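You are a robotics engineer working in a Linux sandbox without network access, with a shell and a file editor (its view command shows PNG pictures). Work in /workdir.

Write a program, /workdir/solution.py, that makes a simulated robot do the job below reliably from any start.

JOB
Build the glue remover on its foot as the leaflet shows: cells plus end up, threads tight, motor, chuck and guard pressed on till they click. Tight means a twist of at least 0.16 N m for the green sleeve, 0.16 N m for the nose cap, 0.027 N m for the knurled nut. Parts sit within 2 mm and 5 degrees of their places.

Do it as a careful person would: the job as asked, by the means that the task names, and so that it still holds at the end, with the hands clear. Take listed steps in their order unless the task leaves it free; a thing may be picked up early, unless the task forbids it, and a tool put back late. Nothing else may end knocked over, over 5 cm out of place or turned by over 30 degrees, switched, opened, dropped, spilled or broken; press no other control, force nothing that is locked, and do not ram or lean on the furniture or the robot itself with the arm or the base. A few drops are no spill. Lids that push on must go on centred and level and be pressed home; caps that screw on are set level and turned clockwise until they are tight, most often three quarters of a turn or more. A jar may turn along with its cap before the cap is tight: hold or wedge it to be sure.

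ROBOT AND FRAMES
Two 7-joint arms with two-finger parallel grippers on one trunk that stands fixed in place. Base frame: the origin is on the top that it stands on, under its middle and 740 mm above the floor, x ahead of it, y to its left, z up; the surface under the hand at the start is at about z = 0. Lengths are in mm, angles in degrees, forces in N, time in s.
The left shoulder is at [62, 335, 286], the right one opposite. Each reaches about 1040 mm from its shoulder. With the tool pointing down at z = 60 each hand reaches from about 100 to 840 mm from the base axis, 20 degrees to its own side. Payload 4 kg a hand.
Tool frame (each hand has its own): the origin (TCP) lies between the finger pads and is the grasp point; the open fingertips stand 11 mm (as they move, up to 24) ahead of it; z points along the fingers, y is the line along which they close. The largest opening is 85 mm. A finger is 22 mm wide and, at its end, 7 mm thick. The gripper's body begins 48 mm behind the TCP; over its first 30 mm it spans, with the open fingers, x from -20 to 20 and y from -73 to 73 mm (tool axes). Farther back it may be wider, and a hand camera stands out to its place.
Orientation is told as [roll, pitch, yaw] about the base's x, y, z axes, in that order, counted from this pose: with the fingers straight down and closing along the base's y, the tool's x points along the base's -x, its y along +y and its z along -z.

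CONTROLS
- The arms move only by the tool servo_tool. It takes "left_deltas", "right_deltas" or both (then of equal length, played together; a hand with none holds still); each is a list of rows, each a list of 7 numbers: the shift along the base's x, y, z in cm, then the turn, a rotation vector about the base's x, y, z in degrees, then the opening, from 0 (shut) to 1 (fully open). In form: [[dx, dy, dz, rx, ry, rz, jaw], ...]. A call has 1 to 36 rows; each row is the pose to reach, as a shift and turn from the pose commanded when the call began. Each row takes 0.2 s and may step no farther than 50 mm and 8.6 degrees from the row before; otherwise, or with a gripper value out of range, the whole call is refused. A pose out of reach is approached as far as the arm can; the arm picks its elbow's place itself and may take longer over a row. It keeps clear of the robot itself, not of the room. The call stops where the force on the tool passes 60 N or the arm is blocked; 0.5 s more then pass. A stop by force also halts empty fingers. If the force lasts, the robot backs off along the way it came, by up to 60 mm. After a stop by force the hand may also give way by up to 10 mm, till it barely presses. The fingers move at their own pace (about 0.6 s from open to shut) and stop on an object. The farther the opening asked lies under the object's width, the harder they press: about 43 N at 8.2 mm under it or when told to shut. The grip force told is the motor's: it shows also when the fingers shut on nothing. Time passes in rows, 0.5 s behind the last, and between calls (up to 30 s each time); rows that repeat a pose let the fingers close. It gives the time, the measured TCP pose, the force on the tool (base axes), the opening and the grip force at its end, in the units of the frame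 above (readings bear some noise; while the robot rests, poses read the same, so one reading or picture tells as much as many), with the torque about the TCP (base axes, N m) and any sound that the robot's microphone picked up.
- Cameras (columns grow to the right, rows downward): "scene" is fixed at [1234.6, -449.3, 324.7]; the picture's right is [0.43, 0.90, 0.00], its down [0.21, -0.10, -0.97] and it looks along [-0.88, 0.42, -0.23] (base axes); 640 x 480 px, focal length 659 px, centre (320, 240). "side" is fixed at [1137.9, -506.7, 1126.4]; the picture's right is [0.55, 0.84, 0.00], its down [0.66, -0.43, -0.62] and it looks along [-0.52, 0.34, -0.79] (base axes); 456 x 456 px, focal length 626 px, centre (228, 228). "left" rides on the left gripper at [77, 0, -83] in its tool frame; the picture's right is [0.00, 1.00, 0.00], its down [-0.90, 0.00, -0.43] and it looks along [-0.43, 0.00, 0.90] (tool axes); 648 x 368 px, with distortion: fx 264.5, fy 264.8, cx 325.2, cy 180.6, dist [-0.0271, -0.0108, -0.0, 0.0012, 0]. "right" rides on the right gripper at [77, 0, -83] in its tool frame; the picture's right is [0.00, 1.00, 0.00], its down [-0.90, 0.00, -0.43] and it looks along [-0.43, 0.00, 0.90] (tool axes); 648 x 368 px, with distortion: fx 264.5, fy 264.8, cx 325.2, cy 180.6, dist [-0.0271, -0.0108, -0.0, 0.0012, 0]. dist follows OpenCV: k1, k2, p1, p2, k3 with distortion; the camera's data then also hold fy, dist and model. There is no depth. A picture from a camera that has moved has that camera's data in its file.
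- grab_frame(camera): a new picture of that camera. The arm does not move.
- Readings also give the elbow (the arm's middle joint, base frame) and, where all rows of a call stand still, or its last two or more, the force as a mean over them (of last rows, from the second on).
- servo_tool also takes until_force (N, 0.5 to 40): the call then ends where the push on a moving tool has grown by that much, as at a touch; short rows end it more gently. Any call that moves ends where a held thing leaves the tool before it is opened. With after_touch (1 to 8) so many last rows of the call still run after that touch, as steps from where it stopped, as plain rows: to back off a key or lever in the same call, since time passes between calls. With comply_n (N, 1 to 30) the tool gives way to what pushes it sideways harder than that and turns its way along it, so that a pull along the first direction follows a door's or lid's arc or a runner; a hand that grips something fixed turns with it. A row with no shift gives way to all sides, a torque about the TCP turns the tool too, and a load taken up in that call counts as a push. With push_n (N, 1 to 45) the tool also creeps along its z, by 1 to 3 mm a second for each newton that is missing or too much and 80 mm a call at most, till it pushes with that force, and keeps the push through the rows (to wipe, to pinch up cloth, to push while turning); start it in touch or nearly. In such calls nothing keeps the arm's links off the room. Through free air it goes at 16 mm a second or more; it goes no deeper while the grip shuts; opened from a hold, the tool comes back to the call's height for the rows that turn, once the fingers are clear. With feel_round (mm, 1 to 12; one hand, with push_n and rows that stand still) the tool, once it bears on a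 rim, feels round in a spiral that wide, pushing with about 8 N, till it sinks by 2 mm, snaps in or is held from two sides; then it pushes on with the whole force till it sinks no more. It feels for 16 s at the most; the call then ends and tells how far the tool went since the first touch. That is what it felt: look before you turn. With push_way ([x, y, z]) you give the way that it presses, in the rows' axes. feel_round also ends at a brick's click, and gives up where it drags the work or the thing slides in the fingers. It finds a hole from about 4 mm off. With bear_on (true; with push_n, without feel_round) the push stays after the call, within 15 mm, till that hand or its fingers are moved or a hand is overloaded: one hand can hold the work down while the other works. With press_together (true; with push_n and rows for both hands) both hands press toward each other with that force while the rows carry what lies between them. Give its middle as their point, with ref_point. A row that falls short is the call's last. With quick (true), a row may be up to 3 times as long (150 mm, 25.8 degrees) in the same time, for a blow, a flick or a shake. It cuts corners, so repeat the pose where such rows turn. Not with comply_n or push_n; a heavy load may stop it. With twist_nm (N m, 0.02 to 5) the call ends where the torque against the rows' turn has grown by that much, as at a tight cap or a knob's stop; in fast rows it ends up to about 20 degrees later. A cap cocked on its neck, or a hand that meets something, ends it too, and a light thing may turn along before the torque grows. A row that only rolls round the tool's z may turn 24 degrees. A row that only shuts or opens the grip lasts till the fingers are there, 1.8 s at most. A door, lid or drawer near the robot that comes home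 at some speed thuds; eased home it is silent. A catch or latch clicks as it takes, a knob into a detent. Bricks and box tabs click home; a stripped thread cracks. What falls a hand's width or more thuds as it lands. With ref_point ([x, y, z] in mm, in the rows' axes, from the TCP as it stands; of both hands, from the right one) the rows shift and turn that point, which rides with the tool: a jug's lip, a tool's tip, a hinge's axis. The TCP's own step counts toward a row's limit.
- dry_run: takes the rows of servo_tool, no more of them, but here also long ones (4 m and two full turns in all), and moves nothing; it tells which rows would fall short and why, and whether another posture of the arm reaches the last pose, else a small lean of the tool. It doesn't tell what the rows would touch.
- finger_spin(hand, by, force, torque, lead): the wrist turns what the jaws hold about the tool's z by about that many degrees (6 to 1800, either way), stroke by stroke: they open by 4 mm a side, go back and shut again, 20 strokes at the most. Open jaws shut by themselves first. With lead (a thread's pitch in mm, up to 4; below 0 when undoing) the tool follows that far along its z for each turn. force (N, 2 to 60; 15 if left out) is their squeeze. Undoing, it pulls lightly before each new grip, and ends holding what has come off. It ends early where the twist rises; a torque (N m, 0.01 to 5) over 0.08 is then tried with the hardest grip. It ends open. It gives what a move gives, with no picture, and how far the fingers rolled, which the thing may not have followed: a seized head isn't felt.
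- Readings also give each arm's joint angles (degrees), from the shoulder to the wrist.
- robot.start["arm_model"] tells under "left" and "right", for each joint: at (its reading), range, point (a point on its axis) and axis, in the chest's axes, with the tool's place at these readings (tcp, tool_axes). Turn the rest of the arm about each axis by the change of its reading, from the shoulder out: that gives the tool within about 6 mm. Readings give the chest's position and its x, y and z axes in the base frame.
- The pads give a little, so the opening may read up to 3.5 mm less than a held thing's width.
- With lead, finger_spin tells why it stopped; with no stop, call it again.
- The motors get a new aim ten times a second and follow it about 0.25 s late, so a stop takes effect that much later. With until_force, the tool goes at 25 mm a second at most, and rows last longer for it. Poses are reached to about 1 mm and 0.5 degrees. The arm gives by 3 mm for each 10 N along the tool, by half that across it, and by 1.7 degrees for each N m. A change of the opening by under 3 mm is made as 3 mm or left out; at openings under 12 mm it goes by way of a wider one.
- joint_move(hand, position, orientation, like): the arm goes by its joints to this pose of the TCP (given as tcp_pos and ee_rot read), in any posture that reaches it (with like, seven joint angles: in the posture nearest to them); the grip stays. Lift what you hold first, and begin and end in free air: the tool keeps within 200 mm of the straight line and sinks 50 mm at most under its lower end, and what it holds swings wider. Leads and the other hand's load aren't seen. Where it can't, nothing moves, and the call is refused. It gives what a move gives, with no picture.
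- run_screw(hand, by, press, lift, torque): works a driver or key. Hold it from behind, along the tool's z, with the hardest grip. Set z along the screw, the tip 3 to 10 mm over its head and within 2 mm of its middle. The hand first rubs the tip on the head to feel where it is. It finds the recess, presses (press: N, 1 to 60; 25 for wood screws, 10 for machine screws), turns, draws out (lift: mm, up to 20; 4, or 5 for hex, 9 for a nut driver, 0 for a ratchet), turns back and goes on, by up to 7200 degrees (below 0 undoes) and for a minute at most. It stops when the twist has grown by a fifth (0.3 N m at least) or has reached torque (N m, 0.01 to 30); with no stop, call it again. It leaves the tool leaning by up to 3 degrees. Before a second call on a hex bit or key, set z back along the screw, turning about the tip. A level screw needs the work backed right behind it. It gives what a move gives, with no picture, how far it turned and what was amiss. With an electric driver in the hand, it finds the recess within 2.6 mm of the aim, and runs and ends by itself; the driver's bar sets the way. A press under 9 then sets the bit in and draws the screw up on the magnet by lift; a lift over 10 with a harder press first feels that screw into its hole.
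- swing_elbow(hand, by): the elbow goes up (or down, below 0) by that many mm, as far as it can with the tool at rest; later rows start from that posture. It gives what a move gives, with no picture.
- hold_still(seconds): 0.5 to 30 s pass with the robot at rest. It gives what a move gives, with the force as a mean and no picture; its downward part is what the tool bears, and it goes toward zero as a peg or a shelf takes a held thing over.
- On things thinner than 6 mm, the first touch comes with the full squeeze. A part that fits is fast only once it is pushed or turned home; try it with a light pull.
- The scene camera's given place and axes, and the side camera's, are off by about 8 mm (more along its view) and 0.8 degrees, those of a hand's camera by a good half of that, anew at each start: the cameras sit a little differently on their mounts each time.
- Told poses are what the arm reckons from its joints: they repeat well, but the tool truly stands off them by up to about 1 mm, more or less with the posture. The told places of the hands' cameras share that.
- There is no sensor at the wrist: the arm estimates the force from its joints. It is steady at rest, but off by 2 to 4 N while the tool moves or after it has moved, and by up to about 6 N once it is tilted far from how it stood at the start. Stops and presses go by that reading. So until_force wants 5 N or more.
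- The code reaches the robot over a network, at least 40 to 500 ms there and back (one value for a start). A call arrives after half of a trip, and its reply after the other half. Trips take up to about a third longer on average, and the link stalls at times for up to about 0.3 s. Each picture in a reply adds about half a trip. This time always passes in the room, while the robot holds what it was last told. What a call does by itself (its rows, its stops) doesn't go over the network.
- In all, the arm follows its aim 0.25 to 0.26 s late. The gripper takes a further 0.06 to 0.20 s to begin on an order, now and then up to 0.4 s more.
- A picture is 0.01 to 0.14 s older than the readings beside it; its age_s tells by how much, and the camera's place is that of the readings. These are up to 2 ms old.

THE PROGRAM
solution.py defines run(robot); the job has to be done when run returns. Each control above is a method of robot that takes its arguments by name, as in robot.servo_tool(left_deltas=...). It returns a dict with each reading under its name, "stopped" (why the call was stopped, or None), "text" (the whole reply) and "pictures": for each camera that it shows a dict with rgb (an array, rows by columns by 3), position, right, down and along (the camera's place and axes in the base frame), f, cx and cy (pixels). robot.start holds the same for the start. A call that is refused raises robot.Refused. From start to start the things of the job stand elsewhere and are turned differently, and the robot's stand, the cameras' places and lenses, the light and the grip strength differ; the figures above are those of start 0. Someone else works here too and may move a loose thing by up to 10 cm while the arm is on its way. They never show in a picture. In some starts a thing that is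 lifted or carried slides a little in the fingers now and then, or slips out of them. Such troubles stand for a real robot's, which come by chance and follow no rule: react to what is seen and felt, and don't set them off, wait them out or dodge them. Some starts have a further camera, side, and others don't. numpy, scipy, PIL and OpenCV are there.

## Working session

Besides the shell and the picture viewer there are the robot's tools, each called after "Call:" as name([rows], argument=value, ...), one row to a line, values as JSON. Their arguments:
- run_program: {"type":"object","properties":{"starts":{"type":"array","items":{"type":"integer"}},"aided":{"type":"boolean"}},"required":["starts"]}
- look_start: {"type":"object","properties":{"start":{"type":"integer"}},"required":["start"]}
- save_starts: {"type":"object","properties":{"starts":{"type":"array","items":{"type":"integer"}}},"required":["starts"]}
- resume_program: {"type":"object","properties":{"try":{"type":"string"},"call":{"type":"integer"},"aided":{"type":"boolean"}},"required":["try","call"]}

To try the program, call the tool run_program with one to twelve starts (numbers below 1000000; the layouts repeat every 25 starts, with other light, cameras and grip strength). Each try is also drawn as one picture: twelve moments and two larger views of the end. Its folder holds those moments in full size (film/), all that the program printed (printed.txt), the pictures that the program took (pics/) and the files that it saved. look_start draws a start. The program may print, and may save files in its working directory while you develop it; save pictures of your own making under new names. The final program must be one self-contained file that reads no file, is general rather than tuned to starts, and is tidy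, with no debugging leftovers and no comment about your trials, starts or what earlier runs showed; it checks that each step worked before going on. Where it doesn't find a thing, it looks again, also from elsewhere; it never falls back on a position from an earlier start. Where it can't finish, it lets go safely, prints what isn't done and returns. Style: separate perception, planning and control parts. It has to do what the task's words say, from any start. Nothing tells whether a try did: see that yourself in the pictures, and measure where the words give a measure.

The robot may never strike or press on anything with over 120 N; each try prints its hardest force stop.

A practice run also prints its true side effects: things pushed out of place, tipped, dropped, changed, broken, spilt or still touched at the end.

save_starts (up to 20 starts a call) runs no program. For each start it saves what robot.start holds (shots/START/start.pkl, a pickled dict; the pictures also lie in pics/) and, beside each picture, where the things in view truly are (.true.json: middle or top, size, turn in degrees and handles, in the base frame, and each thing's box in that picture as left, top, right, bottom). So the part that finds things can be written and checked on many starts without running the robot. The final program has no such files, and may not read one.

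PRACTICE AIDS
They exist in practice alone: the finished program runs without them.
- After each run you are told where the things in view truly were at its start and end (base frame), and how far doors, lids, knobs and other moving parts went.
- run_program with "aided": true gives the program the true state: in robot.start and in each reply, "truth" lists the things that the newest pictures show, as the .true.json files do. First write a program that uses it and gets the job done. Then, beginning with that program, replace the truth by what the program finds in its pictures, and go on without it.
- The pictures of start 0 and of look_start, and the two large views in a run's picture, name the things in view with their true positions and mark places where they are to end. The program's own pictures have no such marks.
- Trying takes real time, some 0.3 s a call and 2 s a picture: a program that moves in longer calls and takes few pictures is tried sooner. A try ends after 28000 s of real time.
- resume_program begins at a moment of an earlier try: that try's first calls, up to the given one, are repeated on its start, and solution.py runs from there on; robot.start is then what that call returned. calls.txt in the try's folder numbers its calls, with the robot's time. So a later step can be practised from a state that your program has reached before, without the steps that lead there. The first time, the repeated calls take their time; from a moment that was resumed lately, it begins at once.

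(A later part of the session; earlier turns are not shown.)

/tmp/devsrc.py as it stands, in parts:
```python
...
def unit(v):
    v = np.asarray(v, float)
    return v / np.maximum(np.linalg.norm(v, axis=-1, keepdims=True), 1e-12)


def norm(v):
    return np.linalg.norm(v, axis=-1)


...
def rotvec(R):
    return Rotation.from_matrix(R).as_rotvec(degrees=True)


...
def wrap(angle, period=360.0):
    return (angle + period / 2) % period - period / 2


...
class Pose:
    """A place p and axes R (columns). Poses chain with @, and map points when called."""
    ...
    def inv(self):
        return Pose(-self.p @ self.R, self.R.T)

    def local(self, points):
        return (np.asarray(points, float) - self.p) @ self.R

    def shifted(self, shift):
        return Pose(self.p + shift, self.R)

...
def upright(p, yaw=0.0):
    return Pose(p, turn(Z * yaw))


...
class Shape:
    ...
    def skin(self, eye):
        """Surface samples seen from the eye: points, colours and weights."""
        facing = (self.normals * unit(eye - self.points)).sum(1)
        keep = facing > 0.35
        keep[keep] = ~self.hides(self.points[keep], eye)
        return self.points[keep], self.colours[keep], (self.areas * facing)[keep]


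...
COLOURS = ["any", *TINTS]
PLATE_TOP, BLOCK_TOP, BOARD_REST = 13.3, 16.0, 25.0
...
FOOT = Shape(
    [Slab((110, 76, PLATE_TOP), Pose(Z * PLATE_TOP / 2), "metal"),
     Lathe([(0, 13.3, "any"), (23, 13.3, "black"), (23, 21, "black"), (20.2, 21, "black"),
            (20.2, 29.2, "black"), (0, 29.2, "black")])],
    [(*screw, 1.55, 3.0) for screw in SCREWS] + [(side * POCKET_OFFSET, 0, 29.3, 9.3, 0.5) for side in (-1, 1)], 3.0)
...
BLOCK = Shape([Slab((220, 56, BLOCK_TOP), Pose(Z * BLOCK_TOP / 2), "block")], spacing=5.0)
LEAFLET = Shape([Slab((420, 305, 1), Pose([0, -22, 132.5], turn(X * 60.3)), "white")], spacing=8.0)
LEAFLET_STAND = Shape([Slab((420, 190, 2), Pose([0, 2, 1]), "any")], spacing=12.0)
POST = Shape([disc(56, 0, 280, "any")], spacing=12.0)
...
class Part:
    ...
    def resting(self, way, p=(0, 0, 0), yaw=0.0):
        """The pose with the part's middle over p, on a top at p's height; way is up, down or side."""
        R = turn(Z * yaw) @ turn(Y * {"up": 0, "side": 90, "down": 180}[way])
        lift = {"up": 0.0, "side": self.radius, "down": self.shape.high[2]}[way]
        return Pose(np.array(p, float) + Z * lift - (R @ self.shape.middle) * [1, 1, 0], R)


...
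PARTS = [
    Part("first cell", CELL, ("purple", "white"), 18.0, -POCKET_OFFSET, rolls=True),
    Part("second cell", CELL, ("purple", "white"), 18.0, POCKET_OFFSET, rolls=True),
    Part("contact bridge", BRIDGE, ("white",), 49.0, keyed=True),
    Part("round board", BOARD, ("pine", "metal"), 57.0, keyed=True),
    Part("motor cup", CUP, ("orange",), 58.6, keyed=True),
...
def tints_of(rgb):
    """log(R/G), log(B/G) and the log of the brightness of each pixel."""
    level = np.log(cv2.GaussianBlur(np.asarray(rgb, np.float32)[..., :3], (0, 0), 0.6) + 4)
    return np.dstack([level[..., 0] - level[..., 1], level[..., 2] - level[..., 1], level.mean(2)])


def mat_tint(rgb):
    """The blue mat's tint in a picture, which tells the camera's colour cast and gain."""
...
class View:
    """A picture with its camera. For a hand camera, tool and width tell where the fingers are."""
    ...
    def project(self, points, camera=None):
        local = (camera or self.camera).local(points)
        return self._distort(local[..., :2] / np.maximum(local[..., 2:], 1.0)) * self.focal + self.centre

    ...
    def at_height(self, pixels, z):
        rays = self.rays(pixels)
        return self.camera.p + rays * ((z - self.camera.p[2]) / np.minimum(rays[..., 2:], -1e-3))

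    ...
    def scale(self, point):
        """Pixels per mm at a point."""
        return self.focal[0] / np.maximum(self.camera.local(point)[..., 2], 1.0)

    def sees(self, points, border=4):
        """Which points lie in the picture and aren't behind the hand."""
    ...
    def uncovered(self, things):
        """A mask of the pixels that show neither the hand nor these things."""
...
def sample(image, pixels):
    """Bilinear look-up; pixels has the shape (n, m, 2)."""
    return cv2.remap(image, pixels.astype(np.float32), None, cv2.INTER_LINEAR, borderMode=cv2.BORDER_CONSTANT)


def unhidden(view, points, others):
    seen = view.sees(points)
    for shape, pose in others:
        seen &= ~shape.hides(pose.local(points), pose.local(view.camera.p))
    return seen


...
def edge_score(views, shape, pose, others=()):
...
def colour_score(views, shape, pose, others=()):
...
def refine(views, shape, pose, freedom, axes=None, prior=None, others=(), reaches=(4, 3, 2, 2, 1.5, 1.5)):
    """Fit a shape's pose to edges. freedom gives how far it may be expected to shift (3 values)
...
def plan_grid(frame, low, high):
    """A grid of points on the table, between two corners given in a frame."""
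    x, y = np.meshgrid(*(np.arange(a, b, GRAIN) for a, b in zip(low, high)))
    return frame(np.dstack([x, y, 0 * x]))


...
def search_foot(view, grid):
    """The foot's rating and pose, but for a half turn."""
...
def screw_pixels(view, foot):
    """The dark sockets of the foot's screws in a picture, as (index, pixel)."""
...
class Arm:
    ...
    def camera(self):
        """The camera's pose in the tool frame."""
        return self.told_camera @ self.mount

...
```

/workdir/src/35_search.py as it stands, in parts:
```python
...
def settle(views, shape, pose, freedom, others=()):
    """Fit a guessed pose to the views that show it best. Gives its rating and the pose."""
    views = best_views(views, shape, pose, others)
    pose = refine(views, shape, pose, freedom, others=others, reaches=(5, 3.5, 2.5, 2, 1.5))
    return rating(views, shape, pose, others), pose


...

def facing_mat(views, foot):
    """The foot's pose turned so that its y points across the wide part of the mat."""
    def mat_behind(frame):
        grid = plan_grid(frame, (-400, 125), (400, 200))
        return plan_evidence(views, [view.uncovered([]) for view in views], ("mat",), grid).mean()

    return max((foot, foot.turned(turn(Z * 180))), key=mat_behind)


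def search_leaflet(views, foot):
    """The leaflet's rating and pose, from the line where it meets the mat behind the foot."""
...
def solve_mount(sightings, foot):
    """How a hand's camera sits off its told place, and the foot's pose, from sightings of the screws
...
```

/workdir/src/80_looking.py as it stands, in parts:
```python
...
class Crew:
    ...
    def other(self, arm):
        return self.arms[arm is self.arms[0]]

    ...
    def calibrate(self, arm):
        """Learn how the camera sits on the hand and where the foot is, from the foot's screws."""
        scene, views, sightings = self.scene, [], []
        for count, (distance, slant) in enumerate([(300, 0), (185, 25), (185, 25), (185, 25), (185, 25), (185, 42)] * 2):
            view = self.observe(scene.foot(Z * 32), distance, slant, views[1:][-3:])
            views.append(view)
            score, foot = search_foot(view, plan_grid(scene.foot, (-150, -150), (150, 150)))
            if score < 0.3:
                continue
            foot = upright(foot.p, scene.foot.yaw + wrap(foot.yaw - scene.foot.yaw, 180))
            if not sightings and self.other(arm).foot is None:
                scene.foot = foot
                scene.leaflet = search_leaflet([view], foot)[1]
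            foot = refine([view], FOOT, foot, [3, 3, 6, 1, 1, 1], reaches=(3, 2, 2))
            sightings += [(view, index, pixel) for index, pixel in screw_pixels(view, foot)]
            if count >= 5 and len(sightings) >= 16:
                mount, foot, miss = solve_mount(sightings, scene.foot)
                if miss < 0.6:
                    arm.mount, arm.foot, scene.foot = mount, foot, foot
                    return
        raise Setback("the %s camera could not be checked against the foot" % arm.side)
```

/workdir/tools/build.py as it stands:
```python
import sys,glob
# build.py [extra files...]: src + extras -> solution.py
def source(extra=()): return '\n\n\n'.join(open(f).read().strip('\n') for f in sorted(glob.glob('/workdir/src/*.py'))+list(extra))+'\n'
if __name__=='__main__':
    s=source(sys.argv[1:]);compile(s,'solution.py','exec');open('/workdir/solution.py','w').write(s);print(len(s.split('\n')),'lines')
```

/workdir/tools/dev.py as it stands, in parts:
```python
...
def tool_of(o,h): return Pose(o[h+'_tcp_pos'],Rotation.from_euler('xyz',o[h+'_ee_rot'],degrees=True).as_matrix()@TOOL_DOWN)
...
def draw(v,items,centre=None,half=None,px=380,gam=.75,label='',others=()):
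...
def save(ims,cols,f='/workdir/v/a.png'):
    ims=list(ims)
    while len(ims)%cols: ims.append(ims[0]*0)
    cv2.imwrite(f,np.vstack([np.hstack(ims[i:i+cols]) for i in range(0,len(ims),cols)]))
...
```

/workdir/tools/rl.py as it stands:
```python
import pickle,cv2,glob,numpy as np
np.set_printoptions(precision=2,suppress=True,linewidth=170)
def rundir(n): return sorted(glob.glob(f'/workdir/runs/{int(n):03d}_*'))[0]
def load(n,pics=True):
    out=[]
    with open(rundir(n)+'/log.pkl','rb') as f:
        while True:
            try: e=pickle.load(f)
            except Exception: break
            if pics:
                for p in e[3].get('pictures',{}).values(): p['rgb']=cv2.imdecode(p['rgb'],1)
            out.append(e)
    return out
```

Call:
run_program(starts=[0,2,5,6,7,9,12,13,15,18,20,24], aided=true)

```text
start 0: the program ran to its end; ended at 194 s after 93 calls; force stops 0; side effects: none; picture: runs/030_start0/film.png
truly, at the start (base frame, mm): purple cell middle [349.0, 24.0, 18.0], turned -151.0 degrees; purple cell middle [306.0, -209.0, 18.0], turned 15.0 degrees; contact bridge middle [88.0, 158.0, 8.0], turned 36.0 degrees; round board middle [549.0, -14.0, 27.0], turned -11.0 degrees; motor cup middle [152.0, -142.0, 8.0], turned -91.0 degrees; steel rod middle [706.0, -43.0, 28.0], turned -11.0 degrees; silver motor middle [424.0, -105.0, 14.0], turned -158.0 degrees; green sleeve middle [218.0, -68.0, 23.0], turned -100.0 degrees; nose cap middle [317.0, 134.0, 10.0], turned -33.0 degrees; brass chuck middle [749.0, -109.0, 6.0], turned 58.0 degrees; knurled nut middle [332.0, 71.0, 6.0], turned 109.0 degrees; rod guard middle [446.0, 48.0, 10.0], turned -21.0 degrees; leaflet middle [426.0, 291.0, 133.0], turned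 2.0 degrees; parts block middle [623.0, -28.0, 13.0], turned -11.0 degrees
truly, at the end (base frame, mm): purple cell middle [349.0, 24.0, 18.0], turned -151.0 degrees; purple cell middle [306.0, -209.0, 18.0], turned 15.0 degrees; contact bridge middle [88.0, 158.0, 8.0], turned 36.0 degrees; round board middle [549.0, -14.0, 27.0], turned -11.0 degrees; motor cup middle [152.0, -142.0, 8.0], turned -91.0 degrees; steel rod middle [706.0, -43.0, 28.0], turned -11.0 degrees; silver motor middle [424.0, -105.0, 14.0], turned -158.0 degrees; green sleeve middle [218.0, -68.0, 23.0], turned -100.0 degrees; nose cap middle [317.0, 134.0, 10.0], turned -33.0 degrees; brass chuck middle [749.0, -109.0, 6.0], turned 58.0 degrees; knurled nut middle [332.0, 71.0, 6.0], turned 109.0 degrees; rod guard middle [446.0, 48.0, 10.0], turned -21.0 degrees; parts block middle [623.0, -28.0, 13.0], turned -11.0 degrees

start 2: the program ran to its end; ended at 190 s after 92 calls; force stops 0; side effects: none; picture: runs/030_start2/film.png
truly, at the start (base frame, mm): purple cell middle [402.0, -129.0, 18.0], turned 99.0 degrees; purple cell middle [165.0, -38.0, 18.0], turned -143.0 degrees; contact bridge middle [468.0, 75.0, 8.0], turned 134.0 degrees; round board middle [644.0, -23.0, 27.0], turned -5.0 degrees; motor cup middle [175.0, 101.0, 8.0], turned 144.0 degrees; steel rod middle [803.0, -36.0, 28.0], turned -5.0 degrees; silver motor middle [591.0, 95.0, 14.0], turned -25.0 degrees; green sleeve middle [337.0, -33.0, 23.0], turned -11.0 degrees; nose cap middle [587.0, -256.0, 10.0], turned -84.0 degrees; brass chuck middle [540.0, -165.0, 6.0], turned -144.0 degrees; knurled nut middle [798.0, -147.0, 6.0], turned 139.0 degrees; rod guard middle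 [551.0, 17.0, 10.0], turned 82.0 degrees; leaflet middle [604.0, 247.0, 133.0], turned 1.0 degrees; parts block middle [719.0, -29.0, 13.0], turned -5.0 degrees
truly, at the end (base frame, mm): purple cell middle [402.0, -129.0, 18.0], turned 99.0 degrees; purple cell middle [165.0, -38.0, 18.0], turned -143.0 degrees; contact bridge middle [468.0, 75.0, 8.0], turned 134.0 degrees; round board middle [644.0, -23.0, 27.0], turned -5.0 degrees; motor cup middle [175.0, 101.0, 8.0], turned 144.0 degrees; steel rod middle [803.0, -36.0, 28.0], turned -5.0 degrees; silver motor middle [591.0, 95.0, 14.0], turned -25.0 degrees; green sleeve middle [337.0, -33.0, 23.0], turned -11.0 degrees; nose cap middle [587.0, -256.0, 10.0], turned -84.0 degrees; brass chuck middle [501.0, -137.0, 6.0], turned 50.0 degrees; knurled nut middle [798.0, -147.0, 6.0], turned 139.0 degrees; rod guard middle [551.0, 17.0, 10.0], turned 82.0 degrees; parts block middle [719.0, -29.0, 13.0], turned -5.0 degrees

start 5: the program ran to its end; ended at 188 s after 93 calls; force stops 0; side effects: none; picture: runs/030_start5/film.png
truly, at the start (base frame, mm): purple cell middle [597.0, -86.0, 18.0], turned 113.0 degrees; purple cell middle [253.0, -35.0, 18.0], turned -62.0 degrees; contact bridge middle [401.0, -84.0, 8.0], turned 103.0 degrees; round board middle [646.0, 16.0, 27.0], turned -5.0 degrees; motor cup middle [662.0, 100.0, 8.0], turned -9.0 degrees; steel rod middle [805.0, 3.0, 28.0], turned -5.0 degrees; silver motor middle [485.0, -97.0, 14.0], turned 20.0 degrees; green sleeve middle [274.0, 85.0, 23.0], turned -174.0 degrees; nose cap middle [721.0, -183.0, 10.0], turned 21.0 degrees; brass chuck middle [533.0, 79.0, 6.0], turned -11.0 degrees; knurled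 nut middle [683.0, 82.0, 6.0], turned 61.0 degrees; rod guard middle [821.0, -182.0, 10.0], turned 102.0 degrees; leaflet middle [421.0, 254.0, 133.0], turned -3.0 degrees
truly, at the end (base frame, mm): purple cell middle [597.0, -86.0, 18.0], turned 113.0 degrees; purple cell middle [253.0, -35.0, 18.0], turned -62.0 degrees; contact bridge middle [401.0, -84.0, 8.0], turned 103.0 degrees; round board middle [646.0, 16.0, 27.0], turned -5.0 degrees; motor cup middle [662.0, 100.0, 8.0], turned -9.0 degrees; steel rod middle [805.0, 3.0, 28.0], turned -5.0 degrees; silver motor middle [485.0, -97.0, 14.0], turned 20.0 degrees; green sleeve middle [274.0, 85.0, 23.0], turned -174.0 degrees; nose cap middle [721.0, -183.0, 10.0], turned 21.0 degrees; brass chuck middle [533.0, 79.0, 6.0], turned -11.0 degrees; knurled nut middle [683.0, 82.0, 6.0], turned 61.0 degrees; rod guard middle [821.0, -182.0, 10.0], turned 102.0 degrees; parts block middle [721.0, 10.0, 13.0], turned -5.0 degrees

start 6: the program ran to its end; ended at 221 s after 91 calls; force stops 0; side effects: none; picture: runs/030_start6/film.png
truly, at the start (base frame, mm): purple cell middle [389.0, -147.0, 18.0], turned 77.0 degrees; purple cell middle [230.0, -132.0, 18.0], turned -7.0 degrees; contact bridge middle [448.0, 133.0, 8.0], turned -47.0 degrees; round board middle [635.0, -73.0, 27.0], turned -27.0 degrees; motor cup middle [459.0, -156.0, 8.0], turned -58.0 degrees; steel rod middle [778.0, -145.0, 28.0], turned -27.0 degrees; silver motor middle [290.0, -73.0, 14.0], turned 48.0 degrees; green sleeve middle [231.0, -253.0, 23.0], turned -176.0 degrees; nose cap middle [555.0, 30.0, 10.0], turned 91.0 degrees; brass chuck middle [751.0, -84.0, 6.0], turned 15.0 degrees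; knurled nut middle [496.0, -184.0, 6.0], turned 168.0 degrees; rod guard middle [480.0, 39.0, 10.0], turned -150.0 degrees; leaflet middle [590.0, 315.0, 133.0], turned 3.0 degrees; parts block middle [702.0, -107.0, 13.0], turned -27.0 degrees
truly, at the end (base frame, mm): purple cell middle [389.0, -147.0, 18.0], turned 77.0 degrees; purple cell middle [230.0, -132.0, 18.0], turned -7.0 degrees; contact bridge middle [448.0, 133.0, 8.0], turned -47.0 degrees; round board middle [635.0, -73.0, 27.0], turned -27.0 degrees; motor cup middle [459.0, -156.0, 8.0], turned -58.0 degrees; steel rod middle [778.0, -145.0, 28.0], turned -27.0 degrees; silver motor middle [290.0, -73.0, 14.0], turned 48.0 degrees; green sleeve middle [231.0, -253.0, 23.0], turned -176.0 degrees; nose cap middle [555.0, 30.0, 10.0], turned 91.0 degrees; brass chuck middle [751.0, -84.0, 6.0], turned 15.0 degrees; knurled nut middle [496.0, -184.0, 6.0], turned 168.0 degrees; rod guard middle [480.0, 39.0, 10.0], turned -150.0 degrees; leaflet middle [590.0, 315.0, 133.0], turned 3.0 degrees; parts block middle [702.0, -107.0, 13.0], turned -27.0 degrees

start 7: the program ran to its end; ended at 245 s after 105 calls; force stops 0; side effects: none; picture: runs/030_start7/film.png
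truly, at the start (base frame, mm): purple cell middle [410.0, -62.0, 18.0], turned 116.0 degrees; purple cell middle [456.0, 177.0, 18.0], turned 45.0 degrees; contact bridge middle [257.0, 26.0, 8.0], turned 144.0 degrees; round board middle [221.0, -57.0, 27.0], turned -87.0 degrees; motor cup middle [394.0, 338.0, 8.0], turned 23.0 degrees; steel rod middle [229.0, -216.0, 28.0], turned -87.0 degrees; silver motor middle [321.0, 153.0, 14.0], turned -14.0 degrees; green sleeve middle [258.0, 235.0, 23.0], turned -83.0 degrees; nose cap middle [304.0, -279.0, 10.0], turned -175.0 degrees; brass chuck middle [190.0, -232.0, 6.0], turned 77.0 degrees; knurled nut middle [381.0, -252.0, 6.0], turned -179.0 degrees; rod guard middle [365.0, 43.0, 10.0], turned -177.0 degrees; leaflet middle [620.0, 147.0, 133.0], turned -85.0 degrees; parts block middle [224.0, -132.0, 13.0], turned -87.0 degrees
truly, at the end (base frame, mm): purple cell middle [410.0, 23.0, 18.0], turned 112.0 degrees; purple cell middle [456.0, 177.0, 18.0], turned 45.0 degrees; contact bridge middle [257.0, 26.0, 8.0], turned 144.0 degrees; round board middle [221.0, -57.0, 27.0], turned -87.0 degrees; motor cup middle [394.0, 338.0, 8.0], turned 23.0 degrees; steel rod middle [229.0, -216.0, 28.0], turned -87.0 degrees; silver motor middle [321.0, 153.0, 14.0], turned -14.0 degrees; green sleeve middle [258.0, 235.0, 23.0], turned -83.0 degrees; nose cap middle [304.0, -279.0, 10.0], turned -175.0 degrees; brass chuck middle [190.0, -232.0, 6.0], turned 77.0 degrees; knurled nut middle [381.0, -252.0, 6.0], turned -179.0 degrees; rod guard middle [365.0, 43.0, 10.0], turned -177.0 degrees; parts block middle [224.0, -132.0, 13.0], turned -87.0 degrees; leaflet middle [620.0, 147.0, 133.0], turned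 -85.0 degrees

start 9: the program ran to its end; ended at 238 s after 96 calls; force stops 0; side effects: none; picture: runs/030_start9/film.png
truly, at the start (base frame, mm): purple cell middle [661.0, -37.0, 18.0], turned 170.0 degrees; purple cell middle [781.0, 226.0, 18.0], turned -28.0 degrees; contact bridge middle [642.0, -148.0, 8.0], turned -34.0 degrees; round board middle [437.0, 36.0, 27.0], turned 170.0 degrees; motor cup middle [788.0, 62.0, 8.0], turned 46.0 degrees; steel rod middle [280.0, 64.0, 28.0], turned 170.0 degrees; silver motor middle [768.0, -114.0, 14.0], turned 84.0 degrees; green sleeve middle [682.0, 176.0, 23.0], turned -67.0 degrees; nose cap middle [491.0, 275.0, 10.0], turned -39.0 degrees; brass chuck middle [653.0, 82.0, 6.0], turned 74.0 degrees; knurled nut middle [555.0, -65.0, 6.0], turned -1.0 degrees; rod guard middle [539.0, -21.0, 10.0], turned -85.0 degrees; leaflet middle [654.0, -319.0, 133.0], turned 176.0 degrees; parts block middle [363.0, 50.0, 13.0], turned 170.0 degrees
truly, at the end (base frame, mm): purple cell middle [661.0, -37.0, 18.0], turned 170.0 degrees; purple cell middle [781.0, 226.0, 18.0], turned -28.0 degrees; contact bridge middle [642.0, -148.0, 8.0], turned -34.0 degrees; round board middle [437.0, 36.0, 27.0], turned 170.0 degrees; motor cup middle [788.0, 62.0, 8.0], turned 46.0 degrees; steel rod middle [280.0, 64.0, 28.0], turned 170.0 degrees; silver motor middle [768.0, -114.0, 14.0], turned 84.0 degrees; green sleeve middle [682.0, 176.0, 23.0], turned -67.0 degrees; nose cap middle [491.0, 275.0, 10.0], turned -39.0 degrees; brass chuck middle [653.0, 82.0, 6.0], turned 74.0 degrees; knurled nut middle [555.0, -65.0, 6.0], turned -1.0 degrees; rod guard middle [539.0, -21.0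, 10.0], turned -85.0 degrees; parts block middle [363.0, 50.0, 13.0], turned 170.0 degrees

start 12: the program ran to its end; ended at 182 s after 86 calls; force stops 0; side effects: none; picture: runs/030_start12/film.png
truly, at the start (base frame, mm): purple cell middle [274.0, 46.0, 18.0], turned -103.0 degrees; purple cell middle [282.0, 121.0, 18.0], turned 146.0 degrees; contact bridge middle [390.0, 125.0, 8.0], turned -29.0 degrees; round board middle [591.0, -203.0, 27.0], turned 30.0 degrees; motor cup middle [375.0, -74.0, 8.0], turned -138.0 degrees; steel rod middle [730.0, -123.0, 28.0], turned 30.0 degrees; silver motor middle [425.0, 15.0, 14.0], turned -93.0 degrees; green sleeve middle [282.0, -134.0, 23.0], turned -36.0 degrees; nose cap middle [416.0, -170.0, 10.0], turned 116.0 degrees; brass chuck middle [605.0, -247.0, 6.0], turned -141.0 degrees; knurled nut middle [739.0, 81.0, 6.0], turned 129.0 degrees; rod guard middle [600.0, -4.0, 10.0], turned -164.0 degrees; leaflet middle [455.0, 317.0, 133.0], turned 3.0 degrees; parts block middle [656.0, -165.0, 13.0], turned 30.0 degrees
truly, at the end (base frame, mm): purple cell middle [274.0, 46.0, 18.0], turned -103.0 degrees; purple cell middle [282.0, 121.0, 18.0], turned 146.0 degrees; contact bridge middle [390.0, 125.0, 8.0], turned -29.0 degrees; round board middle [591.0, -203.0, 27.0], turned 30.0 degrees; motor cup middle [375.0, -74.0, 8.0], turned -138.0 degrees; steel rod middle [730.0, -123.0, 28.0], turned 30.0 degrees; silver motor middle [425.0, 15.0, 14.0], turned -93.0 degrees; green sleeve middle [282.0, -134.0, 23.0], turned -36.0 degrees; nose cap middle [416.0, -170.0, 10.0], turned 116.0 degrees; brass chuck middle [605.0, -247.0, 6.0], turned -141.0 degrees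; knurled nut middle [739.0, 81.0, 6.0], turned 129.0 degrees; rod guard middle [600.0, -4.0, 10.0], turned -164.0 degrees; parts block middle [656.0, -165.0, 13.0], turned 30.0 degrees; leaflet middle [455.0, 317.0, 133.0], turned 3.0 degrees

start 13: the program ran to its end; ended at 231 s after 84 calls; force stops 0; side effects: none; picture: runs/030_start13/film.png
truly, at the start (base frame, mm): purple cell middle [477.0, 24.0, 18.0], turned -143.0 degrees; purple cell middle [341.0, -25.0, 18.0], turned -139.0 degrees; contact bridge middle [332.0, -203.0, 8.0], turned -151.0 degrees; round board middle [644.0, -70.0, 27.0], turned 5.0 degrees; motor cup middle [106.0, 4.0, 8.0], turned 46.0 degrees; steel rod middle [803.0, -56.0, 28.0], turned 5.0 degrees; silver motor middle [619.0, 55.0, 14.0], turned -151.0 degrees; green sleeve middle [374.0, 63.0, 23.0], turned 151.0 degrees; nose cap middle [682.0, -206.0, 10.0], turned 87.0 degrees; brass chuck middle [462.0, -115.0, 6.0], turned 57.0 degrees; knurled nut middle [543.0, -53.0, 20.0], turned 92.0 degrees; rod guard middle [706.0, 35.0, 10.0], turned 39.0 degrees; leaflet middle [459.0, 281.0, 133.0], turned -6.0 degrees; parts block middle [718.0, -64.0, 13.0], turned 5.0 degrees
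truly, at the end (base frame, mm): purple cell middle [477.0, 24.0, 18.0], turned -143.0 degrees; purple cell middle [341.0, -25.0, 18.0], turned -139.0 degrees; contact bridge middle [332.0, -203.0, 8.0], turned -151.0 degrees; round board middle [644.0, -70.0, 27.0], turned 5.0 degrees; motor cup middle [106.0, 4.0, 8.0], turned 46.0 degrees; steel rod middle [803.0, -56.0, 28.0], turned 5.0 degrees; silver motor middle [619.0, 55.0, 14.0], turned -151.0 degrees; green sleeve middle [465.0, 77.0, 23.0], turned -65.0 degrees; nose cap middle [682.0, -206.0, 10.0], turned 87.0 degrees; brass chuck middle [462.0, -115.0, 6.0], turned 57.0 degrees; knurled nut middle [543.0, -53.0, 20.0], turned 92.0 degrees; rod guard middle [706.0, 35.0, 10.0], turned 39.0 degrees; parts block middle [718.0, -64.0, 13.0], turned 5.0 degrees

start 15: the program ran to its end; ended at 227 s after 99 calls; force stops 0; side effects: none; picture: runs/030_start15/film.png
truly, at the start (base frame, mm): purple cell middle [559.0, -28.0, 18.0], turned -101.0 degrees; purple cell middle [837.0, -28.0, 18.0], turned -89.0 degrees; contact bridge middle [788.0, -7.0, 8.0], turned 176.0 degrees; round board middle [490.0, 75.0, 27.0], turned -180.0 degrees; motor cup middle [573.0, 155.0, 8.0], turned 23.0 degrees; steel rod middle [330.0, 74.0, 28.0], turned -180.0 degrees; silver motor middle [621.0, -34.0, 14.0], turned -38.0 degrees; green sleeve middle [942.0, 145.0, 23.0], turned 164.0 degrees; nose cap middle [398.0, -12.0, 10.0], turned -35.0 degrees; brass chuck middle [459.0, -50.0, 6.0], turned -4.0 degrees; knurled nut middle [573.0, 81.0, 7.0], turned -1.0 degrees; rod guard middle [555.0, 258.0, 10.0], turned -68.0 degrees; parts block middle [415.0, 75.0, 13.0], turned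 -180.0 degrees; leaflet middle [580.0, -211.0, 133.0], turned 180.0 degrees
truly, at the end (base frame, mm): purple cell middle [559.0, -28.0, 18.0], turned -101.0 degrees; purple cell middle [837.0, -28.0, 18.0], turned -89.0 degrees; contact bridge middle [788.0, -7.0, 8.0], turned 176.0 degrees; round board middle [490.0, 75.0, 27.0], turned -180.0 degrees; motor cup middle [573.0, 155.0, 8.0], turned 23.0 degrees; steel rod middle [330.0, 74.0, 28.0], turned -180.0 degrees; silver motor middle [621.0, -34.0, 14.0], turned -38.0 degrees; green sleeve middle [942.0, 145.0, 23.0], turned 164.0 degrees; nose cap middle [398.0, -12.0, 10.0], turned -35.0 degrees; brass chuck middle [459.0, -50.0, 6.0], turned -4.0 degrees; knurled nut middle [573.0, 81.0, 7.0], turned -1.0 degrees; rod guard middle [555.0, 258.0, 10.0], turned -68.0 degrees

start 18: the program ran to its end; ended at 209 s after 99 calls; force stops 0; side effects: none; picture: runs/030_start18/film.png
truly, at the start (base frame, mm): purple cell middle [404.0, 207.0, 18.0], turned 30.0 degrees; purple cell middle [191.0, 342.0, 18.0], turned -94.0 degrees; contact bridge middle [457.0, 340.0, 8.0], turned -178.0 degrees; round board middle [262.0, 38.0, 27.0], turned -92.0 degrees; motor cup middle [284.0, 530.0, 8.0], turned -43.0 degrees; steel rod middle [259.0, -122.0, 28.0], turned -92.0 degrees; silver motor middle [427.0, -27.0, 14.0], turned 85.0 degrees; green sleeve middle [438.0, 103.0, 23.0], turned -114.0 degrees; nose cap middle [183.0, 168.0, 10.0], turned 142.0 degrees; brass chuck middle [215.0, -184.0, 6.0], turned -70.0 degrees; knurled nut middle [201.0, 50.0, 6.0], turned 140.0 degrees; rod guard middle [434.0, -110.0, 10.0], turned 142.0 degrees; leaflet middle [619.0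, 252.0, 133.0], turned -92.0 degrees; parts block middle [260.0, -37.0, 13.0], turned -92.0 degrees
truly, at the end (base frame, mm): purple cell middle [404.0, 207.0, 18.0], turned 30.0 degrees; purple cell middle [191.0, 342.0, 18.0], turned -94.0 degrees; contact bridge middle [457.0, 340.0, 8.0], turned -178.0 degrees; round board middle [262.0, 38.0, 27.0], turned -92.0 degrees; motor cup middle [284.0, 530.0, 8.0], turned -43.0 degrees; steel rod middle [259.0, -122.0, 28.0], turned -92.0 degrees; silver motor middle [427.0, -27.0, 14.0], turned 85.0 degrees; green sleeve middle [438.0, 103.0, 23.0], turned -114.0 degrees; nose cap middle [183.0, 168.0, 10.0], turned 142.0 degrees; brass chuck middle [215.0, -184.0, 6.0], turned -70.0 degrees; knurled nut middle [201.0, 50.0, 6.0], turned 140.0 degrees; rod guard middle [434.0, -110.0, 10.0], turned 142.0 degrees; leaflet middle [619.0, 252.0, 133.0], turned -92.0 degrees

start 20: the program ran to its end; ended at 214 s after 93 calls; force stops 0; side effects: none; picture: runs/030_start20/film.png
truly, at the start (base frame, mm): purple cell middle [625.0, -233.0, 18.0], turned -119.0 degrees; purple cell middle [497.0, 75.0, 18.0], turned 35.0 degrees; contact bridge middle [446.0, -137.0, 8.0], turned -67.0 degrees; round board middle [590.0, -67.0, 27.0], turned -1.0 degrees; motor cup middle [291.0, -7.0, 8.0], turned 15.0 degrees; steel rod middle [750.0, -69.0, 28.0], turned -1.0 degrees; silver motor middle [550.0, -186.0, 14.0], turned -110.0 degrees; green sleeve middle [236.0, 110.0, 23.0], turned 71.0 degrees; nose cap middle [331.0, 61.0, 10.0], turned -86.0 degrees; brass chuck middle [809.0, 80.0, 6.0], turned -5.0 degrees; knurled nut middle [537.0, 50.0, 6.0], turned -90.0 degrees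; rod guard middle [846.0, 88.0, 10.0], turned -35.0 degrees; leaflet middle [440.0, 306.0, 133.0], turned 5.0 degrees; parts block middle [665.0, -68.0, 13.0], turned -1.0 degrees
truly, at the end (base frame, mm): purple cell middle [625.0, -233.0, 18.0], turned -119.0 degrees; purple cell middle [497.0, 75.0, 18.0], turned 35.0 degrees; contact bridge middle [446.0, -137.0, 8.0], turned -67.0 degrees; round board middle [590.0, -67.0, 27.0], turned -1.0 degrees; motor cup middle [291.0, -7.0, 8.0], turned 15.0 degrees; steel rod middle [750.0, -69.0, 28.0], turned -1.0 degrees; silver motor middle [550.0, -186.0, 14.0], turned -110.0 degrees; green sleeve middle [236.0, 110.0, 23.0], turned 71.0 degrees; nose cap middle [331.0, 61.0, 10.0], turned -86.0 degrees; brass chuck middle [809.0, 80.0, 6.0], turned -5.0 degrees; knurled nut middle [537.0, 50.0, 6.0], turned -90.0 degrees; rod guard middle [846.0, 88.0, 10.0], turned -35.0 degrees; parts block middle [665.0, -68.0, 13.0], turned -1.0 degrees; leaflet middle [440.0, 306.0, 133.0], turned 5.0 degrees

start 24: the program crashed; ended at 81 s after 27 calls; force stops 0; side effects: none; picture: runs/030_start24/film.png
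truly, at the start (base frame, mm): purple cell middle [270.0, 244.0, 18.0], turned 96.0 degrees; purple cell middle [475.0, 361.0, 18.0], turned -138.0 degrees; contact bridge middle [443.0, 135.0, 8.0], turned -76.0 degrees; round board middle [252.0, 16.0, 27.0], turned -92.0 degrees; motor cup middle [455.0, 530.0, 8.0], turned 21.0 degrees; steel rod middle [246.0, -144.0, 28.0], turned -92.0 degrees; silver motor middle [207.0, 100.0, 14.0], turned 116.0 degrees; green sleeve middle [249.0, 354.0, 23.0], turned -132.0 degrees; nose cap middle [411.0, 251.0, 10.0], turned 170.0 degrees; brass chuck middle [233.0, -204.0, 6.0], turned -146.0 degrees; knurled nut middle [267.0, 94.0, 6.0], turned -160.0 degrees; rod guard middle [397.0, -190.0, 10.0], turned 139.0 degrees; leaflet middle [613.0, 234.0, 133.0], turned -88.0 degrees; parts block middle [248.0, -59.0, 13.0], turned -92.0 degrees
truly, at the end (base frame, mm): purple cell middle [270.0, 244.0, 18.0], turned 96.0 degrees; purple cell middle [475.0, 361.0, 18.0], turned -138.0 degrees; contact bridge middle [443.0, 135.0, 8.0], turned -76.0 degrees; round board middle [252.0, 16.0, 27.0], turned -92.0 degrees; motor cup middle [455.0, 530.0, 8.0], turned 21.0 degrees; steel rod middle [246.0, -144.0, 28.0], turned -92.0 degrees; silver motor middle [207.0, 100.0, 14.0], turned 116.0 degrees; green sleeve middle [249.0, 354.0, 23.0], turned -132.0 degrees; nose cap middle [411.0, 251.0, 10.0], turned 170.0 degrees; brass chuck middle [233.0, -204.0, 6.0], turned -146.0 degrees; knurled nut middle [267.0, 94.0, 6.0], turned -160.0 degrees; rod guard middle [397.0, -190.0, 10.0], turned 139.0 degrees; parts block middle [248.0, -59.0, 13.0], turned -92.0 degrees; leaflet middle [613.0, 234.0, 133.0], turned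 -88.0 degrees
Traceback (most recent call last):
  File "solution.py", line 1257, in run
    C.use(C.arm);note('cal')
    ~~~~~^^^^^^^
  File "solution.py", line 1171, in use
    self.calibrate(arm)
    ~~~~~~~~~~~~~~^^^^^
  File "solution.py", line 1230, in calibrate
    raise Setback("the %s camera could not be checked against the foot" % arm.side)
<run_path>.Setback: the right camera could not be checked against the foot
```

```bash
cd /workdir; python3 - <<'E'
p='tools/rl.py';s=open(p).read()
s=s.replace("def rundir(n): return sorted(glob.glob(f'/workdir/runs/{int(n):03d}_*'))[0]","def rundir(n):\n    a,*b=str(n).split('_');return sorted(glob.glob(f'/workdir/runs/{int(a):03d}_'+(f'start{b[0]}' if b else '*')))[0]")
open(p,'w').write(s)
E
cat >> tools/dev.py <<'E'
def all_views(n,mounts={}):
    """hand views of a run, with .call .truth .side"""
    L=load(n);s=L[0][3];V=[];last={h:s for h in('left','right')}
    mat={h:mat_tint(s['pictures'][h]['rgb']) for h in last};cam={h:tool_of(s,h).inv()@View(s['pictures'][h]).told for h in last}
    for k,name,kw,o,dt in L[1:]:
        for h in last:
            if h+'_tcp_pos' in o: last[h]=o
            if h in o['pictures']:
                v=View(o['pictures'][h],mounts.get(h),None,last[h][h+'_grip_width'],mat[h]);v.tool=v.told@cam[h].inv();v.call=k;v.truth=o.get('truth');v.side=h;V.append(v)
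    return V
def data(n):
    import pickle
    tags,m,leaf=pickle.load(open(rundir(n)+'/meta.pkl','rb'));tags=dict(tags);V=all_views(n,{h:Pose(*m[h][:2]) for h in m})
    for v in V: v.tag=tags.get(v.call,'cal')
    return V,Pose(*next(m[h][2] for h in m if m[h][2])),Pose(*leaf)
DATA=['29_3','29_17']+['30_%d'%i for i in(0,2,5,6,7,9,12,13,15,18,20)]
E
cat > /tmp/t5.py <<'E'
exec(open('tools/dev.py').read())
V=all_views('30_24');F=upright([314.8,143,0],-89.8);ims=[]
for v in V:
    r,f=search_foot(v,plan_grid(F,(-150,-150),(150,150)));print(round(r,2),f,round(edge_score([v],FOOT,f),2),round(colour_score([v],FOOT,f),2),len(screw_pixels(v,f)));ims.append(draw(v,[(FOOT,f)],F.p,110,260))
save(ims,6)
E
python3 /tmp/t5.py
```

```text
0.42 (311.5, 150.4, -0.0) 0.45 0.9 4
0.25 (311.8, 146.4, -0.0) 0.27 0.85 3
0.33 (316.8, 156.3, -0.0) 0.36 0.83 4
0.3 (320.1, 145.2, -0.0) 0.32 0.85 3
0.27 (319.0, 150.5, -0.0) 0.3 0.82 4
0.27 (314.6, 146.8, -0.0) 0.31 0.76 4
0.34 (314.3, 150.1, -0.0) 0.37 0.85 4
0.29 (319.5, 151.0, -0.0) 0.32 0.85 4
0.24 (318.1, 148.9, 0.0) 0.27 0.81 3
0.27 (314.5, 147.2, -0.0) 0.31 0.76 4
0.31 (309.0, 154.2, 0.0) 0.34 0.84 4
0.31 (312.8, 148.9, -0.0) 0.34 0.82 4
```

View /workdir/v/a.png

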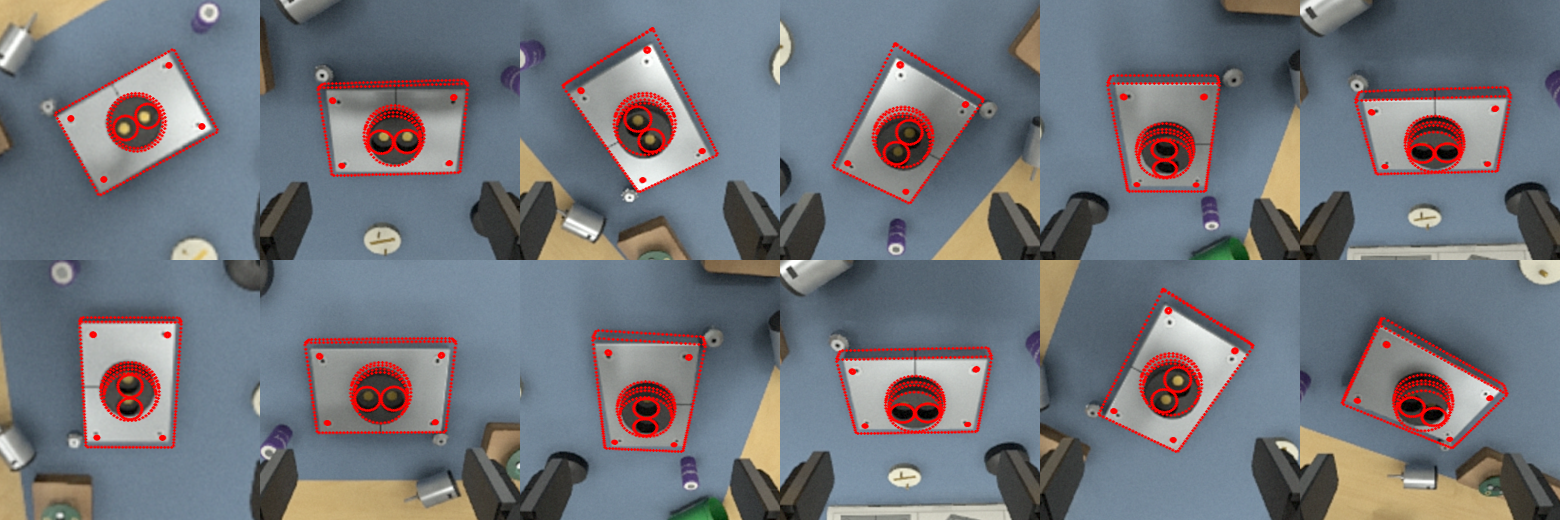

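```bash
cd /workdir; python3 - <<'E'
p='/workdir/src/35_search.py';s=open(p).read()
s=s.replace('''def facing_mat(''','''def fit_foot_freely(view, foot):
    """Fit the foot in a close picture from a camera whose place is still unsure."""
    ray = unit(foot.p - view.camera.p)
    return max((settle([view], FOOT, foot.shifted(ray * depth), [8, 8, 8, 1, 1, 3]) for depth in range(-24, 25, 8)),
               key=lambda fit: fit[0])


def facing_mat(''')
open(p,'w').write(s)
p='/workdir/src/80_looking.py';s=open(p).read()
a=s.index("            score, foot = search_foot(view");b=s.index("            if count >= 5")
s=s[:a]+'''            _, foot = search_foot(view, plan_grid(scene.foot, (-150, -150), (150, 150)))
            if foot is None:
                continue
            foot = upright(foot.p, scene.foot.yaw + wrap(foot.yaw - scene.foot.yaw, 180))
            score, seen = fit_foot_freely(view, foot)
            if score < 0.35:
                continue
            if not sightings and self.other(arm).foot is None:
                scene.foot = foot
                scene.leaflet = search_leaflet([view], foot)[1]
            sightings += [(view, index, pixel) for index, pixel in screw_pixels(view, seen)]
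'''+s[b:]
open(p,'w').write(s)
E
cat > /tmp/t5.py <<'E'
exec(open('tools/dev.py').read())
import json;FE=json.load(open('tools/feet.json'))
for n in ['30_24']+DATA:
    V=all_views(n)[:6];g=FE[n[3:]];F=upright([*g[:2],0],g[2]);S=[];rs=[]
    for v in V:
        r,f=search_foot(v,plan_grid(F,(-150,-150),(150,150)));f=upright(f.p,F.yaw+wrap(f.yaw-F.yaw,180));r,f=fit_foot_freely(v,f);rs.append(r);S+=[(v,*e) for e in screw_pixels(v,f)]
    m,f,e=solve_mount(S,F);print(n,np.array(rs),len(S),m,rotvec(m.R),f,round(e,2))
E
python3 /tmp/t5.py
```

```text
30_24 [0.62 0.74 0.33 0.32 0.72 0.69] 21 (1.2, 2.0, -10.5) [-0.27  0.23  0.25] (315.1, 149.4, 1.2) 0.15
29_3 [0.66 0.62 0.69 0.63 0.1  0.64] 22 (-0.9, -0.4, 6.9) [-0.06  0.41  0.42] (600.4, 35.0, 0.1) 0.1
29_17 [0.68 0.66 0.66 0.66 0.12 0.25] 21 (6.1, 1.0, 2.5) [ 0.3   0.31 -0.23] (264.1, 1.1, 3.1) 0.18
30_0 [0.67 0.71 0.76 0.7  0.66 0.72] 24 (0.4, 6.3, 3.6) [-0.1   0.22 -0.2 ] (399.6, -35.2, 0.6) 0.15
30_2 [0.64 0.71 0.72 0.69 0.63 0.7 ] 24 (-1.5, 2.3, -3.6) [ 0.1   0.73 -0.12] (498.1, -34.3, 0.3) 0.15
30_5 [0.64 0.75 0.72 0.69 0.65 0.69] 24 (-2.1, 5.7, 0.4) [-0.19 -0.59  0.28] (499.4, -33.8, 0.9) 0.12
30_6 [0.63 0.71 0.75 0.69 0.12 0.7 ] 23 (1.0, -0.7, -0.1) [-0.41 -0.56 -0.27] (499.0, -34.7, -0.7) 0.18
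30_7 [0.72 0.72 0.72 0.72 0.17 0.32] 18 (2.1, -3.7, -10.0) [-0.1  -0.25  0.45] (314.4, 50.0, -0.2) 0.1
30_9 [0.66 0.7  0.67 0.66 0.16 0.64] 22 (-2.8, -4.5, -1.7) [-0.06 -0.33 -0.55] (599.9, 35.2, 0.1) 0.22
30_12 [0.69 0.67 0.71 0.68 0.58 0.65] 24 (-5.3, 1.4, 4.6) [-0.17 -0.2   0.42] (499.7, -35.1, 0.5) 0.11
30_13 [0.65 0.69 0.72 0.72 0.61 0.67] 24 (3.9, -1.6, -0.4) [-0.13 -0.02 -0.15] (500.1, -35.4, 0.1) 0.12
30_15 [0.68 0.72 0.73 0.72 0.12 0.67] 21 (-2.2, 4.2, -7.8) [ 0.31  0.69 -0.37] (599.6, 34.6, 2.4) 0.13
30_18 [0.69 0.74 0.73 0.75 0.19 0.72] 22 (-0.7, -5.9, -4.3) [-0.37  0.35  0.24] (314.6, 150.3, -2.4) 0.19
30_20 [0.7  0.73 0.73 0.73 0.62 0.69] 24 (-2.3, -0.4, -7.5) [-0.79  0.    0.  ] (498.7, -34.6, 0.6) 0.13
```

```bash
cd /workdir; cat >> tools/dev.py <<'E'
NM=dict(zip(['purple cell','purple cell','contact bridge','round board','motor cup','silver motor','green sleeve','nose cap','brass chuck','steel rod','knurled nut','rod guard'],PARTS))
def tpose(t):
    if t['name']=='parts block': return BLOCK,upright([*t['centre'][:2],0],t['yaw'])
    p=NM[t['name']];side=45<t['tilt']<135;z=t['centre'][2]-p.radius if side else t['foot_top_z'][0]
    z=0 if z<2 else PLATE_TOP if 12<z<15 else z
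    return p.shape,p.resting('side' if side else 'up' if t['tilt']<90 else 'down',[*t['centre'][:2],z],t['yaw']-90*(t['name']=='rod guard' and side))
E
cat > /tmp/t6.py <<'E'
exec(open('tools/dev.py').read())
import pickle
S={};rng=np.random.default_rng(0);err={}
for n in DATA:
    V,F,Lf=data(n)
    for v in V:
        T=[(t['name'],*tpose(t)) for t in v.truth if t['name']!='leaflet'];tt=tints_of(v.rgb)-v.mat
        th=[(s,p) for _,s,p in T]+[(FOOT,F)]
        for nm,s,p in T+[('foot',FOOT,F)]:
            if v.scale(p.p)<.7 or not v.sees(p(s.middle)[None])[0]: continue
            oth=[e for e in th if e[1] is not p and norm(e[1].p-p.p)<150]
            q=refine([v],s,p,[1,1,0,0,0,1],others=oth,reaches=(2,1.5));
            if v.scale(p.p)>1.3: err.setdefault(nm,[]).append([*(q(s.middle)-p(s.middle))[:2],edge_score([v],s,q,oth)])
            pts,col,w=s.skin(q.local(v.camera.p));pts=q(pts);k=unhidden(v,pts,oth)
            if k.sum()<3: continue
            i=rng.choice(np.flatnonzero(k),60,p=w[k]/w[k].sum());c=sample(tt,v.project(pts[i])[None])[0]
            for a,b in zip(col[i],c): S.setdefault((COLOURS[a],nm),[]).append(b)
        m=cv2.erode(v.uncovered(th+[(LEAFLET,Lf),(LEAFLET_STAND,Lf)]+[(POST,Pose(p)) for p in([0,0,0],[60,330,0],[60,-330,0])]),np.ones((5,5)))
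        px=rng.uniform([0,0],v.size-1,(3000,2));P=F.local(v.at_height(px,0));ok=(sample(m,px[None])[0]>.99)&(norm(F(P)-v.camera.p)<500);c=sample(tt,px[None])[0]
        S.setdefault(('mat',''),[]).extend(c[ok&(abs(P[:,0])<465)&(P[:,1]>-95)&(P[:,1]<200)][:300]);S.setdefault(('table',''),[]).extend(c[ok&(abs(P[:,0])<680)&(P[:,1]<-118)&(P[:,1]>-350)][:300])
S={k:np.array(v) for k,v in S.items()};pickle.dump(S,open('/tmp/col.pkl','wb'))
for k,e in err.items(): e=np.array(e);print(k,len(e),e[:,:2].mean(0),e[:,:2].std(0),np.percentile(e[:,2],[2,20,50,90]))
ims=[]
for k in sorted(S):
    if k[0]=='any': continue
    c=S[k];row=[]
    for a,b,r in((0,1,[[-1.6,1.6],[-2,1.2]]),(2,1,[[-2.7,1.3],[-2,1.2]])):
        h=np.histogram2d(c[:,b],c[:,a],150,r[::-1])[0];row.append(cv2.applyColorMap((np.log1p(h)/np.log1p(h.max())*255).astype(np.uint8)[::-1],cv2.COLORMAP_INFERNO))
    im=np.hstack(row);im[:,150]=90;im[56,::4]=120;im[::4,75]=120;im[::4,251]=120;im[0]=255;cv2.putText(im,'%s %s'%k,(2,12),0,.4,(255,255,255));ims.append(im)
save(ims,5)
E
python3 /tmp/t6.py
```

```text
purple cell 158 [-0.19  0.01] [0.69 0.61] [0.27 0.5  0.73 0.78]
round board 106 [-0.41  0.16] [0.59 0.55] [0.21 0.36 0.78 0.83]
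silver motor 110 [0.11 0.06] [0.72 0.77] [0.24 0.45 0.64 0.73]
knurled nut 97 [-0.25  0.  ] [0.55 0.72] [0.16 0.33 0.5  0.61]
rod guard 85 [-0.01 -0.05] [0.6  0.62] [0.37 0.45 0.5  0.59]
parts block 88 [-0.36  0.14] [0.84 0.73] [0.28 0.69 0.83 0.89]
nose cap 67 [-0.5   0.15] [0.72 0.71] [0.3  0.64 0.68 0.72]
motor cup 73 [-0.52  0.1 ] [0.94 0.98] [0.34 0.69 0.73 0.76]
foot 82 [0.06 0.08] [0.63 0.65] [0.35 0.61 0.67 0.73]
contact bridge 70 [-0.27  0.18] [0.96 0.71] [0.21 0.71 0.75 0.8 ]
brass chuck 79 [-0.18  0.05] [0.51 0.65] [-0.07  0.16  0.6   0.68]
steel rod 55 [-0.04  0.06] [0.48 0.56] [0.01 0.28 0.56 0.67]
green sleeve 65 [-0.23  0.04] [0.67 0.76] [-0.04  0.49  0.69  0.8 ]
```

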